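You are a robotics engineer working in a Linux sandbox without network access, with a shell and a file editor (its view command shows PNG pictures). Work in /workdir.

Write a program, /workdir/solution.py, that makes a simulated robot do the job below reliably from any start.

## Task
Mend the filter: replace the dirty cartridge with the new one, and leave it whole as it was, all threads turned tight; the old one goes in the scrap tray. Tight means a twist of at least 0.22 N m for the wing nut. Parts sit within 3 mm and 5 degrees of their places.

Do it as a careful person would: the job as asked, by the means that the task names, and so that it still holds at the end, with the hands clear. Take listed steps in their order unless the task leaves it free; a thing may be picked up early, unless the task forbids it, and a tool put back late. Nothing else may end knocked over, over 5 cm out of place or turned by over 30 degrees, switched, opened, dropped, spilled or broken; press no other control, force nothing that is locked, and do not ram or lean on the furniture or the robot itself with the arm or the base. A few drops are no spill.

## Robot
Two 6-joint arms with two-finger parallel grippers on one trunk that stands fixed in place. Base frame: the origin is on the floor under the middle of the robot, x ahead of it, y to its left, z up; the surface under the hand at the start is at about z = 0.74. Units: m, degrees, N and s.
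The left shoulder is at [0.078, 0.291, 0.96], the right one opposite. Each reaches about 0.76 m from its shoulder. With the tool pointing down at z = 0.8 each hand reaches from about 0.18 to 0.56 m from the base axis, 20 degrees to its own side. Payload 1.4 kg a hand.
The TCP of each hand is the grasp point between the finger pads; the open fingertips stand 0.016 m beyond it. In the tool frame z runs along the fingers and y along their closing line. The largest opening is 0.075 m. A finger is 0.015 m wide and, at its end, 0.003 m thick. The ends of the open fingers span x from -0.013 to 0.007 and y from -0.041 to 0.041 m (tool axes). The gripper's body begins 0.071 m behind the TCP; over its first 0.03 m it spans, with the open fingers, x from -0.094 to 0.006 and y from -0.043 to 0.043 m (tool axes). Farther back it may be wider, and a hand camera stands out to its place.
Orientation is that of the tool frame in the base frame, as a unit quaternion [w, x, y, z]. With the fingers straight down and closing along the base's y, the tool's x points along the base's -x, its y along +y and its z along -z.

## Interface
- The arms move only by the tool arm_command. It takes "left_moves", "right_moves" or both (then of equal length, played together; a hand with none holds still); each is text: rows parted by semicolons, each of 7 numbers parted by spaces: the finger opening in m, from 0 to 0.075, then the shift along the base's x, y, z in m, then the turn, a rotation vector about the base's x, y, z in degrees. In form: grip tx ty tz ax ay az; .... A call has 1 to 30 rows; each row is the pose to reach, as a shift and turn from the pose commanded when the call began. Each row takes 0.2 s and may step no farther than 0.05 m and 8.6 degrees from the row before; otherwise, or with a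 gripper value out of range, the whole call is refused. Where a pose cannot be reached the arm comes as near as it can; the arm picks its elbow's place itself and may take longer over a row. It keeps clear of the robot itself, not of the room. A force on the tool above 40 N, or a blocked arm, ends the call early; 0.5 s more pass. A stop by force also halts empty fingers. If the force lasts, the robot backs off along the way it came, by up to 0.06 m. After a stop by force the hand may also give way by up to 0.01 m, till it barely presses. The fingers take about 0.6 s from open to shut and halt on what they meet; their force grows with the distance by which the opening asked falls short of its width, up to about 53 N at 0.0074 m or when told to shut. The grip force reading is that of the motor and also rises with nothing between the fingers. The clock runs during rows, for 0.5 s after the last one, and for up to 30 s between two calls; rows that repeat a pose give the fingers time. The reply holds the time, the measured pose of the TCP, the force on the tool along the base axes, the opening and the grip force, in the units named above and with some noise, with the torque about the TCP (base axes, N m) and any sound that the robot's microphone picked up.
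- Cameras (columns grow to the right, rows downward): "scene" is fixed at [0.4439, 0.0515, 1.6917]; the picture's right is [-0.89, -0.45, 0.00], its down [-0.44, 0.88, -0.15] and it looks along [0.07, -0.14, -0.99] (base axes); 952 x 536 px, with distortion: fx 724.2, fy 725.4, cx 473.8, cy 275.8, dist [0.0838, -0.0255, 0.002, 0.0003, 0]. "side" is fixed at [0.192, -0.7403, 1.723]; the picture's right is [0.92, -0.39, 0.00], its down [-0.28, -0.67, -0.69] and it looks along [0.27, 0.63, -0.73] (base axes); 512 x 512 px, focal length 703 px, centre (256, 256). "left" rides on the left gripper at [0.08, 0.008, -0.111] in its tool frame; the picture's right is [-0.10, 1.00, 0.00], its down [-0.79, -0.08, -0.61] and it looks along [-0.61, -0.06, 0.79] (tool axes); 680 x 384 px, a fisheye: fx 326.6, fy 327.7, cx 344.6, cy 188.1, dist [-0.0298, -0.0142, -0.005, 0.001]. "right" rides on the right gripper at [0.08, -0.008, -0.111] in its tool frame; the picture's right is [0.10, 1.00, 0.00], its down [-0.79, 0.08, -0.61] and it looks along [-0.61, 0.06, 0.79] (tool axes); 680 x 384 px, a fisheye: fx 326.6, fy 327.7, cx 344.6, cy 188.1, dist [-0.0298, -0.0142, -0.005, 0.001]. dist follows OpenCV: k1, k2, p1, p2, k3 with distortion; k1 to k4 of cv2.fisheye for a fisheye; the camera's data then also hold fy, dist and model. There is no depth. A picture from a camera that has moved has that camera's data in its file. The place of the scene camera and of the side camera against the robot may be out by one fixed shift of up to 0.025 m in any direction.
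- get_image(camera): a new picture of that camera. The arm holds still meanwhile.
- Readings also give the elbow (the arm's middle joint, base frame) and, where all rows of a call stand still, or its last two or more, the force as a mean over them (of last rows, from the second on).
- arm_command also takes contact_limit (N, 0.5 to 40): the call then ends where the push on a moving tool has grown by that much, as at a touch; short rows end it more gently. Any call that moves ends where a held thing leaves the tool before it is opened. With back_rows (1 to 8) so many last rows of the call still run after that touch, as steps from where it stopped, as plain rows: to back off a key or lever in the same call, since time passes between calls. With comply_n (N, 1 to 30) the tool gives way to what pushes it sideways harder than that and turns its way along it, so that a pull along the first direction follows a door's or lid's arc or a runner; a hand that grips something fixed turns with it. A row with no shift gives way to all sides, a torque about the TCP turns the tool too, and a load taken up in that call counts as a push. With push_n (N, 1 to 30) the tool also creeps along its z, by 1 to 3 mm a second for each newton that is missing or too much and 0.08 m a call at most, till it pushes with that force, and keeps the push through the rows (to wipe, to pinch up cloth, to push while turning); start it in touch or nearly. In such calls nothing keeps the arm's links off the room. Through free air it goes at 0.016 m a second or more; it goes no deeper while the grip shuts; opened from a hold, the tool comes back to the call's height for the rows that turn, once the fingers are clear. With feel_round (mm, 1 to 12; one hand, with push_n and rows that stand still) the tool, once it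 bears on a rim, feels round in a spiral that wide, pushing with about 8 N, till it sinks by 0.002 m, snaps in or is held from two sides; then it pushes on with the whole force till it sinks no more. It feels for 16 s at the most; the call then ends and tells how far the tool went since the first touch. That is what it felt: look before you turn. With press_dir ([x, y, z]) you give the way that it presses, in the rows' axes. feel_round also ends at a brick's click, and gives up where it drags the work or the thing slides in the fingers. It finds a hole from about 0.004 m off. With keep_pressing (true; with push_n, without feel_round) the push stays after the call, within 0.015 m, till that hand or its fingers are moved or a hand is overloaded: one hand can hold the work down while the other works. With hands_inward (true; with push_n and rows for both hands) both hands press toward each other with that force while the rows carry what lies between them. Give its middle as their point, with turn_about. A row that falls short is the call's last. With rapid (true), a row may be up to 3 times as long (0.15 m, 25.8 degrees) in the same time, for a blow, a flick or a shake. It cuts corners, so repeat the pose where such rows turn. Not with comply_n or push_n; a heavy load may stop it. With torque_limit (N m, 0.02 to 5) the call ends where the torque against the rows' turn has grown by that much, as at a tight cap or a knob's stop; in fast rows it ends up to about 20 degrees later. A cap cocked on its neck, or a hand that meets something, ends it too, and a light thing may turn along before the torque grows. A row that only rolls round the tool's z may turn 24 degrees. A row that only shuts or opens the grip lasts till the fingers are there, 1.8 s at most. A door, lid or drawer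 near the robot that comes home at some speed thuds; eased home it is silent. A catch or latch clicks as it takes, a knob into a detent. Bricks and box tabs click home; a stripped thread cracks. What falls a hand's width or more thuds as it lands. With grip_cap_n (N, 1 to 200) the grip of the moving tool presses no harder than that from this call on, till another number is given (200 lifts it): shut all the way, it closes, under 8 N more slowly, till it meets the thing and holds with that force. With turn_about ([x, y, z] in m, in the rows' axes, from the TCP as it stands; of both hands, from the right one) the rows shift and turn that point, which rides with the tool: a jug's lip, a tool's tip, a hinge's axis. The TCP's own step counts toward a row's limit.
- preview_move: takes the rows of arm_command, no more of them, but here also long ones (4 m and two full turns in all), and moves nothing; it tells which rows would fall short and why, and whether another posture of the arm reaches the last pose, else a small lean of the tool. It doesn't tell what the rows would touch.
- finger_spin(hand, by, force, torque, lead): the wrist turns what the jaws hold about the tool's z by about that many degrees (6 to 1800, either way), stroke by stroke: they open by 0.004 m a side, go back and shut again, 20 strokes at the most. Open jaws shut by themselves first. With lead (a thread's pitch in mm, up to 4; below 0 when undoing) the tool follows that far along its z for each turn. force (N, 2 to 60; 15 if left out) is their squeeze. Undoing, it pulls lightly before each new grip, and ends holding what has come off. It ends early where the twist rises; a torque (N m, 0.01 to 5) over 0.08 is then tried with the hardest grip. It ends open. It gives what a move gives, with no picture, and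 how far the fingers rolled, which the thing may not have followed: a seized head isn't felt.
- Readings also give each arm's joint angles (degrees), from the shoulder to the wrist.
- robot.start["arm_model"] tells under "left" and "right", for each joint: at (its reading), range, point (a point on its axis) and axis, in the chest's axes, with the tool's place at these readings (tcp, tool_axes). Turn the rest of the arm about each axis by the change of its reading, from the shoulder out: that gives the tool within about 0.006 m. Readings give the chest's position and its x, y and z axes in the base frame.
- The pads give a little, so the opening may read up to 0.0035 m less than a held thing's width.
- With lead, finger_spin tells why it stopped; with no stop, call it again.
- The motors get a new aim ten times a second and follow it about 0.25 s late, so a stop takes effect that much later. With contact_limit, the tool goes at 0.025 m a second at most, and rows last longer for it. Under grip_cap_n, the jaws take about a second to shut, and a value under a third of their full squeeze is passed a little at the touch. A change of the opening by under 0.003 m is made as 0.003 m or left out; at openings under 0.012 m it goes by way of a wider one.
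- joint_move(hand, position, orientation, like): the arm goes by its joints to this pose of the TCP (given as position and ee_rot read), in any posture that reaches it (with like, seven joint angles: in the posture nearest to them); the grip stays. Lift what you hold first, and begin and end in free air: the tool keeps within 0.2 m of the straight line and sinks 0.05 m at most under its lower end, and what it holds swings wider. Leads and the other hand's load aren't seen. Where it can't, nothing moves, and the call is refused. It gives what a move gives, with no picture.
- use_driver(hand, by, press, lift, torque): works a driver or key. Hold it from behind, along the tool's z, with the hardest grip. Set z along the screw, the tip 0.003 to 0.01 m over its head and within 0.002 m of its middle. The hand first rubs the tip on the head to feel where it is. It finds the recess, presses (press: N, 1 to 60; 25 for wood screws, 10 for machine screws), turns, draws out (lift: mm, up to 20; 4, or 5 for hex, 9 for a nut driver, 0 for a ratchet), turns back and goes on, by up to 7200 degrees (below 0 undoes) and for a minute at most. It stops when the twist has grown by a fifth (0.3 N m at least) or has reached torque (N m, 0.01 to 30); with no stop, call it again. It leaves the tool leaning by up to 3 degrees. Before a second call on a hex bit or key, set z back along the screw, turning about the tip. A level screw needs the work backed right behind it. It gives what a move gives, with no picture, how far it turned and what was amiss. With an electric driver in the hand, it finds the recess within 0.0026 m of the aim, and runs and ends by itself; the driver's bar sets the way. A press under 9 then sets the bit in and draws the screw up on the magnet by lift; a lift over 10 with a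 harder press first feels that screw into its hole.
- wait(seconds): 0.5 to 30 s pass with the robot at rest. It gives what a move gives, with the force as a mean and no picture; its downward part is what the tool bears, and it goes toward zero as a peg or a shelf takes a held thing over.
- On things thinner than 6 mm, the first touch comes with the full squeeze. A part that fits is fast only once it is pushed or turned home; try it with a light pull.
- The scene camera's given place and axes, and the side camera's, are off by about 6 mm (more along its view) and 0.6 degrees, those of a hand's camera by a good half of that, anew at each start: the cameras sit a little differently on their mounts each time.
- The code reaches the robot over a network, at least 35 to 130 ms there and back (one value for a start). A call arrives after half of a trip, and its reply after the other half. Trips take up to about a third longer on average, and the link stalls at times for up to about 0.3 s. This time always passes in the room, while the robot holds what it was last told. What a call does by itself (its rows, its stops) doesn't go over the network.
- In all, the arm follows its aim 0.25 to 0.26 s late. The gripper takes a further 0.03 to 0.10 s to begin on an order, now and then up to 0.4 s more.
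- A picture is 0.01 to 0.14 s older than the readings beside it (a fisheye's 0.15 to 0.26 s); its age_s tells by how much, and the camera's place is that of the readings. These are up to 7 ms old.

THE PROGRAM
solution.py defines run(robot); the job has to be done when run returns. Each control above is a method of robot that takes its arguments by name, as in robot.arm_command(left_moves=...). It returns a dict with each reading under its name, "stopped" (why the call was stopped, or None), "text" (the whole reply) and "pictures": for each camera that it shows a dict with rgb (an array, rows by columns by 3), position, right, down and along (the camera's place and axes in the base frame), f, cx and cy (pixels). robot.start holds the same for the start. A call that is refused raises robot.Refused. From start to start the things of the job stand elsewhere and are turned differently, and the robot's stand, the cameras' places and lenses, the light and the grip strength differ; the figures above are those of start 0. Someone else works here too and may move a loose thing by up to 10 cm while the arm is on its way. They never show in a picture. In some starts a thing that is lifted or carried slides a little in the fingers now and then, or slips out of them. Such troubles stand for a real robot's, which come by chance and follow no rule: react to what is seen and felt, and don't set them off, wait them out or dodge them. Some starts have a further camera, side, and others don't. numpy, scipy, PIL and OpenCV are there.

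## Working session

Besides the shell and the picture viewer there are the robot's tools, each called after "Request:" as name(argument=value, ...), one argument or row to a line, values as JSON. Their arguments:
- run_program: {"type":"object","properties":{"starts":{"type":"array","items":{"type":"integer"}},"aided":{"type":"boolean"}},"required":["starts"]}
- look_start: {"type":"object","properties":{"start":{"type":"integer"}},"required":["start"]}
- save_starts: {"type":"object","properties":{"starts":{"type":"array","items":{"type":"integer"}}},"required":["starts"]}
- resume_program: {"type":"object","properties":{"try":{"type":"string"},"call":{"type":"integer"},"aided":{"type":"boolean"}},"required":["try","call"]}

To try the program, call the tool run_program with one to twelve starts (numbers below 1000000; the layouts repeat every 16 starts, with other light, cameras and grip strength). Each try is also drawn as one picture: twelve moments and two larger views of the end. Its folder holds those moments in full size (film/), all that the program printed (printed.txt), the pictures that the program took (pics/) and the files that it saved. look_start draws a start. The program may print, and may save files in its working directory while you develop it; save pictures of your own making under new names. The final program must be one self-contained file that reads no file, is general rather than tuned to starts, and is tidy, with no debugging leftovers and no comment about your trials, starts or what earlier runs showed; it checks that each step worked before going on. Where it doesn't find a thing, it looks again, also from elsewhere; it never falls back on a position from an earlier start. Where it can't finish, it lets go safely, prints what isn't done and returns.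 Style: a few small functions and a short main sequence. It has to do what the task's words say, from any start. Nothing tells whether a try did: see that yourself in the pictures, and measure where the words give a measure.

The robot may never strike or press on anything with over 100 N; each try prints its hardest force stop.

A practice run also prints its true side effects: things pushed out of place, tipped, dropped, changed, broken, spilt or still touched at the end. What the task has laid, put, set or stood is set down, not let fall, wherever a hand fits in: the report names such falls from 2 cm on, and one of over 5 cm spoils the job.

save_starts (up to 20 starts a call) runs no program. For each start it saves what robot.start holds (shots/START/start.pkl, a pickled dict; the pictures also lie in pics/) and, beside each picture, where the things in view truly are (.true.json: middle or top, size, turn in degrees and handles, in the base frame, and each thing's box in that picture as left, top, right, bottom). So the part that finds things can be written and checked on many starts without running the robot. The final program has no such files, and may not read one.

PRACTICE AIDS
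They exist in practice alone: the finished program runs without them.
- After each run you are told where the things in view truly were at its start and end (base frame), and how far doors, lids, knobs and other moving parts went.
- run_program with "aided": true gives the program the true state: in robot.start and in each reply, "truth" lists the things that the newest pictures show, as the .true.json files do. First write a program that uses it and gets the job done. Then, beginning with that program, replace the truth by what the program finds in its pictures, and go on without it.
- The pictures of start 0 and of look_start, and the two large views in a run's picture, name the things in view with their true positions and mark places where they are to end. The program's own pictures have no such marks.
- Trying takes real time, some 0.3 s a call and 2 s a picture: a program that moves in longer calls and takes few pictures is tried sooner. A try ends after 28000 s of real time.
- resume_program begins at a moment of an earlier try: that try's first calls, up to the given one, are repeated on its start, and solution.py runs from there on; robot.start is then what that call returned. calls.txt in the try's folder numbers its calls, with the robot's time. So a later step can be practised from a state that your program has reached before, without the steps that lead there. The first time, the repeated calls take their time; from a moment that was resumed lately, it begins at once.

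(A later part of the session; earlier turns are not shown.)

```bash
cd /workdir/dev; ls -la; wc -l core.py job.py dbg.py exp.py; cat exp.py; cat mk.sh
```

```text
total 384
drwxr-xr-x 3 agent agent   4096 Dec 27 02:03 .
drwxr-xr-x 8 agent agent   4096 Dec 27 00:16 ..
drwxr-xr-x 2 agent agent   4096 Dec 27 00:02 __pycache__
-rw-r--r-- 1 agent agent   1616 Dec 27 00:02 base.py
-rw-r--r-- 1 agent agent   4275 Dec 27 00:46 bundle.py
-rw-r--r-- 1 agent agent   3546 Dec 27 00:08 calib.py
-rw-r--r-- 1 agent agent   1743 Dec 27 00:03 cam.py
-rw-r--r-- 1 agent agent  22751 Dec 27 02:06 core.py
-rw-r--r-- 1 agent agent  18067 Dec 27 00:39 core_v1.py
-rw-r--r-- 1 agent agent  19587 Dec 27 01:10 core_v2.py
-rw-r--r-- 1 agent agent  20419 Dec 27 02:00 core_v3.py
-rw-r--r-- 1 agent agent   9154 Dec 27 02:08 dbg.py
-rw-r--r-- 1 agent agent   3646 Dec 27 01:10 dbg_v1.py
-rw-r--r-- 1 agent agent   6058 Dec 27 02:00 dbg_v2.py
-rw-r--r-- 1 agent agent   2190 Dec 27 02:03 e2.py
-rw-r--r-- 1 agent agent   1209 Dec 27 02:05 exp.py
-rw-r--r-- 1 agent agent   2415 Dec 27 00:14 fing.py
-rw-r--r-- 1 agent agent  25641 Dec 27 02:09 job.py
-rw-r--r-- 1 agent agent   5028 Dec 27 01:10 job_v1.py
-rw-r--r-- 1 agent agent  17363 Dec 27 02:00 job_v2.py
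-rw-r--r-- 1 agent agent   1277 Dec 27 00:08 joff.py
-rw-r--r-- 1 agent agent   1728 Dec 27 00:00 kin.py
-rwxr-xr-x 1 agent agent    123 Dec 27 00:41 mk.sh
-rw-r--r-- 1 agent agent    757 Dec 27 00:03 mont.py
-rw-r--r-- 1 agent agent    927 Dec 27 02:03 off.py
-rw-r--r-- 1 agent agent 145195 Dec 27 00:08 poses.pkl
-rw-r--r-- 1 agent agent    364 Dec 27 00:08 shape.pkl
-rw-r--r-- 1 agent agent   3541 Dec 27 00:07 track.py
  476 core.py
  574 job.py
  141 dbg.py
   25 exp.py
 1216 total
def _setup():
    r=DBG['rng']
    DBG['drops']=[('wing nut',2,r.uniform(0.03,0.14)),('cover',3,r.uniform(0.04,0.2)),('spring',4,r.uniform(0.03,0.13)),('dirty cartridge',7,r.uniform(0.04,0.25)),
                  ('new cartridge',9,r.uniform(0.1,0.28)),('spring',10,r.uniform(0.1,0.22)),('cover',11,r.uniform(0.1,0.3)),('wing nut',12,r.uniform(0.1,0.22))]
    DBG['go_on']=True
DBG['setup']=_setup
_guesses=guesses
def guesses(view,part,near,half):
    t=DBG['robot'].truth.get(TRUE[part.name])
    for g in _guesses(view,part,near,half):
        if part.name!='spring' or t is None or np.linalg.norm((apply(g[len(g)//2],(0,0,part.height/2))+origin()-t['centre'])[:2])<0.02: yield g
def persist(hand, part, attempt):
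    part.tries = 0; lost=0
    for _ in range(9):
        try:
            release(hand, part)
            locate(hand, part)
            if attempt():
                return
        except (Trouble, hand.robot.Refused) as trouble:
            print(f"Trying again: {trouble}.")
            part.tries += 1; lost+='not to be seen' in str(trouble) or 'no room' in str(trouble)
            if lost>1: break
    release(hand, part)
    raise Trouble(f"the {part.name} did not get to its place")
#!/bin/bash
cd /workdir/dev; cat core.py job.py dbg.py ${1:-exp.py} > ../solution.py; python3 -m py_compile ../solution.py
```

```bash
cd /workdir/dev; cat core.py
```

```text
import contextlib
import itertools

import cv2
import numpy as np
from scipy import ndimage
from scipy.spatial import ConvexHull, KDTree
from scipy.spatial.transform import Rotation

inv = np.linalg.inv
MM = 0.001
TABLE_Z = 0.74
OPEN = 0.075
CELL = 0.002


class Trouble(Exception):
    """A step did not work."""


# ---------------------------------------------------------------- poses

def pose(position=(0, 0, 0), turn=(0, 0, 0)):
    """4x4 pose from a position and a rotation vector (radians) or matrix."""
    m = np.eye(4)
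    turn = np.array(turn, float)
    m[:3, :3] = cv2.Rodrigues(turn)[0] if turn.ndim == 1 else turn
    m[:3, 3] = position
    return m


def nudge(x):
    return pose(x[:3], x[3:6])


def turn_of(m):
    return Rotation.from_matrix(m[:3, :3]).as_rotvec()


def gap(a, b):
    """Shift and turn that take pose a to pose b."""
    return np.r_[b[:3, 3] - a[:3, 3], turn_of(b @ inv(a))]


def shifted(m, d):
    """Pose m moved by a shift and turned about its own origin."""
    return pose(m[:3, 3] + d[:3], pose(turn=d[3:])[:3, :3] @ m[:3, :3])


def apply(m, points):
    return np.asarray(points) @ m[:3, :3].T + m[:3, 3]


def upright(position, yaw=0.0):
    return pose(position, (0, 0, np.radians(yaw)))


def raised(m, dz):
    return pose((0, 0, dz)) @ m


def tipped(height, angle):
    """A turn by this angle about the y axis at this height."""
    return pose((0, 0, height), (0, np.radians(angle), 0)) @ pose((0, 0, -height))


def grasp(height, pitch, depth=0.003):
    """Tool pose, leaning by pitch, that holds an upright axis at this height, so far beyond the TCP."""
    return pose((0, 0, height), (0, np.radians(180 - pitch), 0)) @ pose((0.0035 - depth / 6, 0, -depth))


def yaw_of(m):
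    """Yaw of a part or a tool, by its y axis."""
    return np.degrees(np.arctan2(-m[0, 1], m[1, 1]))


# ---------------------------------------------------------------- shapes
# A shape is a list of convex solids: (corners, colour, sign). The sign is 1 where the colour
# lies inside the outline, -1 where it lies outside, and 0 where no edge may be seen.

def lathe(profile, centre=(0, 0), n=40):
    """Corners of a round body from (radius, height) pairs in mm."""
    a = np.arange(n) * 2 * np.pi / n
    return MM * np.vstack([np.c_[centre[0] + r * np.cos(a), centre[1] + r * np.sin(a), np.full(n, z)]
                           for r, z in profile])


def prism(corners, z0, z1):
    """Corners of a prism that is symmetric in x and y, from one quadrant in mm."""
    return MM * np.array([[a * x, b * y, z] for x, y in corners
                          for a in (-1, 1) for b in (-1, 1) for z in (z0, z1)])


def placed(m, solids):
    return [(apply(m, corners), colour, sign) for corners, colour, sign in solids]


def both_ends(height, marks):
    return marks + placed(tipped(MM * height / 2, 180), marks)


def in_sight(corners):
    """False for a flat mark, given in the camera's frame, that faces away."""
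    normal = np.cross(corners[1] - corners[0], corners[2] - corners[1])
    depth = corners @ normal / np.linalg.norm(normal)
    return np.ptp(depth) > 1e-6 or depth[0] < -0.15 * np.linalg.norm(corners[0])


def gripper(opening):
    """Points on the fingers, the body and the camera, and along the camera's line of sight."""
    blades = [(x, s * (opening / 2 + thick), z) for s in (-1, 1)
              for back, thick, z in MM * np.array([(-4, 3, 17), (-29, 8, -12), (-60, 10, -40), (-94, 12, -71)])
              for x in np.linspace(back, 0.007, 5)]
    body = [(x, y, -0.071) for x in np.linspace(-0.094, 0.006, 5) for y in np.linspace(-0.043, 0.043, 5)]
    camera = [(0.1 * k, y * k, -0.1 * k) for k in (0.4, 0.6, 0.8, 1) for y in (-0.03, 0, 0.03)]
    return np.array(blades + body + camera)


def fingers(opening):
    tip = MM * np.array([[6.4, 0, 16.8], [-4.2, 0, 16.8], [6.4, 2.8, 16.8], [-4.2, 2.8, 16.8],
                         [-13.1, 0, 8], [6.9, 0.6, -12], [-29.2, 0.6, -12], [6.9, 7.5, -12]])
    return [((tip + [0, opening / 2, 0]) * [1, s, 1], "grey", -1) for s in (-1, 1)]


BASE = ([(prism([(50.3, 84.1)], 0, 6.2), "blue", 1),
         (prism([(41.1, 21.9), (18.7, 57.6), (12.5, 61.8)], 6.2, 21.7), "blue", -1)]
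        + [(lathe([(8.3, 6.2), (8.3, 7.4), (6.1, 11.6)], (a * 39, b * 72), 16), "blue", -1)
           for a in (-1, 1) for b in (-1, 1)]
        + [(lathe([(4.5, 28.3), (4.5, 33.7)], (0, b * 50.2), 16), "red", 1) for b in (-1, 1)])
COVER = [(lathe([(32.1, 0), (32.1, 54), (30.1, 63.2), (26.7, 67.2)]), "red", 1),
         (lathe([(12.6, 67.2), (12.6, 80.8)]), "red", 1)]
BORE = [(lathe([(12.3, 44.2)]), "grey", -1)]
CARTRIDGE = ([(lathe([(22.5, 4), (22.5, 40)]), "yellow", 1)]
             + both_ends(44, BORE + [(lathe([(23.5, 40.2)]), "yellow", -1)]))
DIRTY = [(lathe([(23.3, 0), (23.3, 44)]), "dark", 1)] + both_ends(44, BORE)
SPRING = ([(lathe([(11.45, 0), (11.65, 17.8)]), "steel", 1), (lathe([(4.3, 17.6)]), "steel", 1),
           (lathe([(8, 17.8)]), "steel", 0), (lathe([(8.7, 0.5)])[::-1], "steel", 1)]
          + both_ends(17.8, [(lathe([(11.65, 17.8)]), "steel", 1)]))
WING = [(8, 2.8), (16.6, 5.7), (19.8, 16.1), (18, 19.4), (12.2, 20), (7.8, 12.1)]
NUT = ([(lathe([(9.1, 0), (7.2, 12.1)], n=24), "yellow", 1), (lathe([(4.3, 12.1)], n=24), "grey", -1)]
       + [(MM * np.array([[x, s * y, z] for y, z in WING for x in (-1.8, 1.8)]), "yellow", 1) for s in (-1, 1)])


# ---------------------------------------------------------------- pictures

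def blur(image, sigma):
    return cv2.GaussianBlur(image, (0, 0), sigma)


class View:
    """One picture with its lens, its pose and its colour channels."""
    LEAST = {"blue": 0.08, "red": 0.11, "yellow": 0.11, "orange": 0.27, "dark": 0.1}

    def __init__(self, picture):
        axes = np.array([picture["right"], picture["down"], picture["along"]]).T
        self.pose = pose(picture["position"], Rotation.from_matrix(axes).as_matrix())
        self.focal = np.array([picture["f"], picture.get("fy", picture["f"])])
        self.centre = np.array([picture["cx"], picture["cy"]])
        self.fisheye = picture.get("model") == "fisheye"
        self.dist = np.array(picture.get("dist", np.zeros(5)), float)
        rgb = picture["rgb"].astype(np.float32)
        total = rgb.sum(2) + 1
        plain = (total > 150) & (rgb.max(2) < 245) & (np.ptp(rgb, axis=2) < 0.09 * total)
        if plain.sum() > 1000:
            rgb *= 110 / np.median(total[plain]) / np.median(rgb[plain] / total[plain, None], axis=0)
        self.rgb, self.total = rgb, blur(rgb.sum(2), 1) + 15
        r, g, b = np.moveaxis(rgb, -1, 0)
        warm, sunny = np.maximum(r - g, 0), np.maximum(g - b, 0)
        self.channel = {"blue": np.maximum(b - r, 0), "red": np.maximum(warm - sunny, 0),
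                        "yellow": np.maximum(sunny - 0.5 * warm, 0), "orange": np.minimum(warm, 3 * sunny),
                        "dark": np.maximum(95 - rgb.max(2), 0), "grey": rgb.mean(2), "steel": rgb}
        self.mask = {colour: blur(self.channel[colour], 0.8) > least * self.total
                     for colour, least in self.LEAST.items()}
        contrast = np.sqrt(blur(np.sum((blur(rgb, 0.8) - blur(rgb, 2)) ** 2, 2), 2))
        coloured = np.any([self.mask[colour] for colour in ("blue", "red", "yellow", "orange")], axis=0)
        self.mask["busy"] = contrast > 0.016 * blur(self.total, 4)
        self.mask["steel"] = self.mask["busy"] & (blur(coloured.astype(np.float32), 4) < 0.06)

    def lens(self, points):
        """Pixels of points given in the camera's frame."""
        x, y, z = np.moveaxis(points, -1, 0)
        k = self.dist
        if self.fisheye:
            r = np.hypot(x, y) + 1e-12
            t = np.arctan2(r, z)
            gain = t * np.polyval([k[3], k[2], k[1], k[0], 1], t * t) / r
            u, v = x * gain, y * gain
        else:
            x, y = x / z, y / z
            r2 = np.minimum(x * x + y * y, 1.5)
            gain = np.polyval([k[4], k[1], k[0], 1], r2)
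            u = x * gain + 2 * k[2] * x * y + k[3] * (r2 + 2 * x * x)
            v = y * gain + k[2] * (r2 + 2 * y * y) + 2 * k[3] * x * y
        return np.stack([u, v], -1) * self.focal + self.centre

    def outline(self, corners):
        """Points along a convex body's outline: blend of corners, pixel, outward normal."""
        middle = corners.mean(0) / np.linalg.norm(corners.mean(0))
        across = np.cross(middle, [0, 1, 0])
        flat = np.c_[corners @ across, corners @ np.cross(middle, across)]
        first = ConvexHull(flat / np.maximum(corners @ middle, 1e-3)[:, None]).vertices
        second = np.roll(first, -1)
        length = np.linalg.norm(self.lens(corners[first]) - self.lens(corners[second]), axis=1) + 1e-9
        start = np.r_[0, np.cumsum(length)]
        along = np.linspace(0, start[-1], int(np.clip(start[-1] / 2, 4, 600)) + 2)[1:-1]
        i = np.searchsorted(start, along) - 1
        first, second, t = first[i], second[i], ((along - start[i]) / length[i])[:, None]

        def blend(c, ahead=0.0):
            return self.lens(c[first] * (1 - t - ahead) + c[second] * (t + ahead))

        pixels = blend(corners)
        normal = (blend(corners, 0.01) - pixels)[:, ::-1] * [1, -1]
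        normal /= np.linalg.norm(normal, axis=1)[:, None] + 1e-12
        return blend, pixels, normal * np.sign(np.sum(normal * (pixels - pixels.mean(0))))

    def edges(self, colour, sign, pixels, normal, reach):
        """Distance along each normal to the colour's edge, and whether there is one."""
        reach = min(reach, 1 + 2 * sign) if colour == "steel" else reach
        steps = np.arange(-reach - 3, reach + 3.01, 0.5)
        where = (pixels[:, None] + steps[None, :, None] * normal[:, None]).astype(np.float32)
        value, total = (cv2.remap(image, where[..., 0], where[..., 1], cv2.INTER_LINEAR, borderValue=np.nan)
                        for image in (self.channel[colour], self.total))
        slope = np.nan_to_num(2 * ndimage.gaussian_filter1d(value, 2, axis=1, order=1))
        slope = np.linalg.norm(slope, axis=2) if colour == "steel" else -sign * slope
        row, k = np.arange(len(slope)), slope[:, 6:-6].argmax(1) + 6
        a, b, c = slope[row, k - 1], slope[row, k], slope[row, k + 1]
        found = (b > 2) & (b >= a) & (b >= c) & np.isfinite(total).all(1)
        if colour in self.LEAST:
            inner, outer = ((value / total)[row, k + s * sign] for s in (-6, 6))
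            found &= (inner > self.LEAST[colour]) & (outer < 0.45 * inner)
        return steps[k] + 0.25 * (a - c) / np.minimum(a - 2 * b + c, -1e-6), found

    def offset(self, solids, reach):
        """Shift in pixels that best lays the solids (camera frame) over their colours."""
        label = np.zeros(self.total.shape, np.uint8)
        colours = sorted({colour for _, colour, _ in solids})
        for corners, colour, sign in solids:
            area = np.round(self.outline(corners)[1]).astype(np.int32)
            cv2.fillPoly(label, [area], (colours.index(colour) + 1) * (sign > 0))
        score = sum(cv2.matchTemplate(np.pad(self.mask[colour] * np.float32(2) - 1, reach),
                                      (label == i + 1).astype(np.float32), cv2.TM_CCORR)
                    for i, colour in enumerate(colours))
        return np.array(np.unravel_index(score.argmax(), score.shape))[::-1] - reach

    def from_above(self, colour, height, centre, half):
        """A colour's mask laid on a level plane, and the place of each of its cells."""
        ticks = np.arange(-half, half, CELL)
        x, y = np.meshgrid(centre[0] + ticks, centre[1] + ticks)
        points = np.dstack([x, y, np.full_like(x, height)])
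        u, v = np.moveaxis(self.lens(apply(inv(self.pose), points)).astype(np.float32), -1, 0)
        return cv2.remap(self.mask[colour].astype(np.float32), u, v, cv2.INTER_LINEAR) > 0.5, points

    def patches(self, colour, height, centre, half):
        """Centre, long side, short side and yaw of the short side of each patch of a colour."""
        plan, points = self.from_above(colour, height, centre, half)
        label, count = ndimage.label(ndimage.binary_closing(plan, iterations=2))
        for i in range(1, count + 1):
            middle, (a, b), angle = cv2.minAreaRect(points[label == i][:, :2].astype(np.float32))
            yield np.array(middle), max(a, b), min(a, b), (angle + (90 if a > b else 0) + 90) % 180 - 90


def fit(view, model, cov, reaches, offset=(0, 0)):
    """Parameters, near zero within cov, that lay the outlines of model(x) on the picture's edges.

    Returns them with their covariance and the share of the outline that found its edge.
    """
    x, prior = np.zeros(len(cov)), inv(cov)
    for reach in reaches:
        varied = [model(x + 1e-5 * e) for e in np.eye(len(x))]
        slopes, misses, points, blank = [], [], 0, 1
        for i, (corners, colour, sign) in enumerate(model(x)):
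            if not in_sight(corners):
                continue
            blend, pixels, normal = view.outline(corners)
            miss, found = view.edges(colour, sign, pixels + offset, normal, reach)
            if sign == 0:
                blank *= 1 - found.mean()
                continue
            slope = np.array([np.sum((blend(v[i][0]) - pixels) * normal, 1) for v in varied]).T / 1e-5
            points += len(found)
            slopes.append(slope[found])
            misses.append((miss + normal @ offset)[found])
        slope, miss = np.vstack(slopes), np.concatenate(misses)
        weight = np.ones(len(miss))
        for _ in range(8):
            info = prior + slope.T @ (slope * weight[:, None]) / 2
            step = np.linalg.solve(info, slope.T @ (weight * miss) / 2 - prior @ x)
            weight = 1 / (1 + ((miss - slope @ step) / max(1, reach / 2)) ** 2) ** 2
        x, offset = x + step, (0, 0)
    return x, inv(info), blank * weight.sum() / points


def match(view, solids, guesses, leeway):
    """The pose near one of the guesses that fits the picture best, and the share of outline that agrees."""
    def promise(guess):
        miss, found = np.hstack([view.edges(colour, sign, *view.outline(corners)[1:], 5)
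                                 for corners, colour, sign in placed(inv(view.pose) @ guess, solids)
                                 if sign and in_sight(corners)])
        return np.mean(found / (1 + (miss / 3) ** 2))

    def attempt(guess):
        seen = inv(view.pose) @ guess
        x, _, share = fit(view, lambda x: placed(seen @ nudge(x), solids), leeway(guess), (8, 4, 2, 2))
        return guess @ nudge(x), share

    return max(map(attempt, sorted(guesses, key=promise)[-6:]), key=lambda result: result[1])


def spread(*pairs):
    """Diagonal covariance from (standard deviation, count) pairs."""
    return np.diag(np.concatenate([np.full(n, s * s) for s, n in pairs]))


# ---------------------------------------------------------------- hands

class Hand:
    """An arm that learns, from its camera, where it truly is in the filter's frame.

    Its error has 18 numbers: joint offsets, the filter's place and the camera's seat.
    """

    def __init__(self, robot, side):
        self.robot, self.side, self.grip = robot, side, OPEN
        model, chest = robot.start["arm_model"][side], np.array(robot.start["chest position"])
        used = [i for i, (low, high) in enumerate(model["range"]) if high > low]
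        self.zero, self.range = (np.radians(model[key])[used] for key in ("at", "range"))
        self.points, self.axes = np.array(model["point"])[used] + chest, np.array(model["axis"])[used]
        self.axes /= np.linalg.norm(self.axes, axis=1)[:, None]
        self.tool = pose(chest + model["tcp"], Rotation.from_matrix(np.array(model["tool_axes"]).T).as_matrix())
        self.joints = self.zero
        self.note(robot.start)
        self.aim = self.joints
        self.seat = inv(self.chain(self.joints)[0]) @ View(robot.start["pictures"][side]).pose
        self.site = pose((0, 0, TABLE_Z))
        self.forget()

    def forget(self):
        self.error = np.zeros(18)
        self.cov = spread((0.012, 3), (0.06, 1), (0.025, 2), (0.03, 3), (0.006, 2), (0.05, 1),
                          (0.0025, 2), (0.005, 1), (0.006, 3))

    def chain(self, joints):
        """Tool pose in the base frame at these joint angles, and its Jacobian."""
        m, points, axes = np.eye(4), [], []
        for point, axis, angle in zip(self.points, self.axes, joints - self.zero):
            points.append(apply(m, point))
            axes.append(m[:3, :3] @ axis)
            m = m @ pose(point, axis * angle) @ pose(-point)
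        m = m @ self.tool
        return m, np.vstack([np.cross(axes, m[:3, 3] - points).T, np.transpose(axes)])

    def solve(self, target, joints, offsets=0, margin=-6):
        """Joint angles, this many degrees within their ranges, for a tool pose in the base frame, and their miss.

        Where a joint runs out, the place is kept and the orientation gives way.
        """
        low, high = self.range[:, 0] + np.radians(margin), self.range[:, 1] - np.radians(margin)
        scale = np.array([1, 1, 1, 0.02, 0.02, 0.02])
        for _ in range(40):
            m, jacobian = self.chain(joints + offsets)
            miss, jacobian = gap(m, target), jacobian * scale[:, None]
            free = np.ones(6)
            for _ in range(2):
                step = np.linalg.solve((jacobian * free).T @ (jacobian * free) + 1e-6 * np.eye(6),
                                       (jacobian * free).T @ (miss * scale))
                free[(joints <= low) & (step < 0) | (joints >= high) & (step > 0)] = 0
            joints = np.clip(joints + step / max(1, np.abs(step).max() / 0.3), low, high)
            if np.abs(step).max() < 1e-4:
                break
        return joints, miss

    def note(self, reply):
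        self.reply = reply
        w, *v = self.reading("ee_rot")
        self.joints = self.solve(pose(self.reading("position"), Rotation.from_quat([*v, w]).as_matrix()),
                                 self.joints)[0]
        return reply

    def reading(self, name):
        return np.array(self.reply[f"{self.side}_{name}"])

    def frame(self, error):
        """The base frame, seen from the filter's."""
        return nudge(error[6:12]) @ inv(self.site)

    def where(self, error=None):
        error = self.error if error is None else error
        return self.frame(error) @ self.chain(self.joints + error[:6])[0]

    def camera(self, error):
        return self.where(error) @ self.seat @ nudge(error[12:])

    def heading(self, position):
        """Yaw, in the filter's frame, from the shoulder to a place."""
        d = np.array(position[:2]) - apply(self.frame(self.error), self.points[0])[:2]
        return np.degrees(np.arctan2(d[1], d[0]))

    def look(self, landmarks=BASE, first=False):
        """Take a picture, and learn from the landmarks and fingertips in it."""
        view = View(self.robot.get_image(camera=self.side)["pictures"][self.side])
        self.joints = self.solve(view.pose @ inv(self.seat), self.joints)[0]
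        tips = fingers(self.reading("opening")) if self.grip and not first else []

        def model(x):
            error = self.error + x
            return placed(inv(self.camera(error)), landmarks) + placed(inv(self.seat @ nudge(error[12:])), tips)

        cov = self.cov + spread((0.0012, 6), (0.0004, 3), (0, 9))
        offset = view.offset(model(np.zeros(18)), 90) if first else (0, 0)
        x, cov, view.support = fit(view, model, cov, (14, 10, 6, 4, 2, 2), offset)
        self.error, self.cov = self.error + x, cov
        view.pose = self.camera(self.error)
        return view

    def joints_for(self, target, joints):
        joints, miss = self.solve(inv(self.frame(self.error)) @ target, joints, self.error[:6], 1)
        if np.linalg.norm(miss[:3]) > 0.01:
            raise Trouble(f"the {self.side} hand does not reach {target[:3, 3].round(3)}")
        return joints

    def reaches(self, target):
        miss = self.solve(inv(self.frame(self.error)) @ target, self.zero, self.error[:6], [3, 3, 25, 6, 3, 3])[1]
        return np.abs(miss).max() < 0.001

    def send(self, path, **options):
        """Play a list of joint aims as rows; tells why they stopped early, if they did."""
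        start = self.chain(self.aim)[0]
        rows = [gap(start, self.chain(q)[0]) * [1, 1, 1, *np.degrees([1, 1, 1])] for q in path]
        text = ";".join(" ".join(f"{v:.5f}" for v in (self.grip, *row)) for row in rows)
        self.note(self.robot.arm_command(**{f"{self.side}_moves": text}, **options))
        short = np.linalg.norm(gap(self.chain(path[-1])[0], self.chain(self.joints)[0])[:3]) > 0.03
        stopped = self.reply["stopped"] or ("fell short" if short else "")
        self.aim = self.joints if stopped else path[-1]
        return stopped

    def move(self, target, step=0.025, angle=6.0, **options):
        start, joints = self.where(), self.joints
        d = gap(start, target)
        n = int(np.ceil(max(np.linalg.norm(d[:3]) / step, np.degrees(np.linalg.norm(d[3:])) / angle, 1)))
        path = [joints := self.joints_for(shifted(start, d * k / n), joints) for k in range(1, n + 1)]
        for i in range(0, n, 29):
            stopped = self.send(path[i:i + 29] + path[i:i + 29][-1:], **options)
            if stopped:
                break
        return stopped

    def steer(self, target):
        """A short move that also makes up for what friction and sag have left."""
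        return self.send([self.aim + 0.8 * (self.joints_for(target, self.joints) - self.joints)] * 2)

    def settle(self, target, within=0.0015):
        self.move(target)
        for _ in range(3):
            if np.linalg.norm(gap(self.where(), target)[:3]) > within:
                self.steer(target)

    def lift(self, height):
        start = self.where()
        for dz in np.arange(0.008, height + 0.008, 0.008):
            if self.steer(raised(start, dz)):
                break

    def lower(self, target, guided=0.0):
        """Sink to the target, unsteered over the last `guided` of the way; end where something bears the hand."""
        self.move(raised(target, max(gap(target, self.where())[2] - 0.006, 0)))
        stalled = 0
        while stalled < 0.006 and (left := gap(target, self.where())[2]) > 0.0007:
            step = min(np.clip(abs(left - guided) / 3, 0.002, 0.005), left + 0.0005)
            if self.steer(raised(target, left - step) if left > guided else raised(self.where(), -step)):
                break
            stalled = stalled + step if left - gap(target, self.where())[2] < 0.2 * step else 0

    def set_grip(self, opening, **options):
        self.grip = opening
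        return self.send([self.aim] * 2, **options)
```

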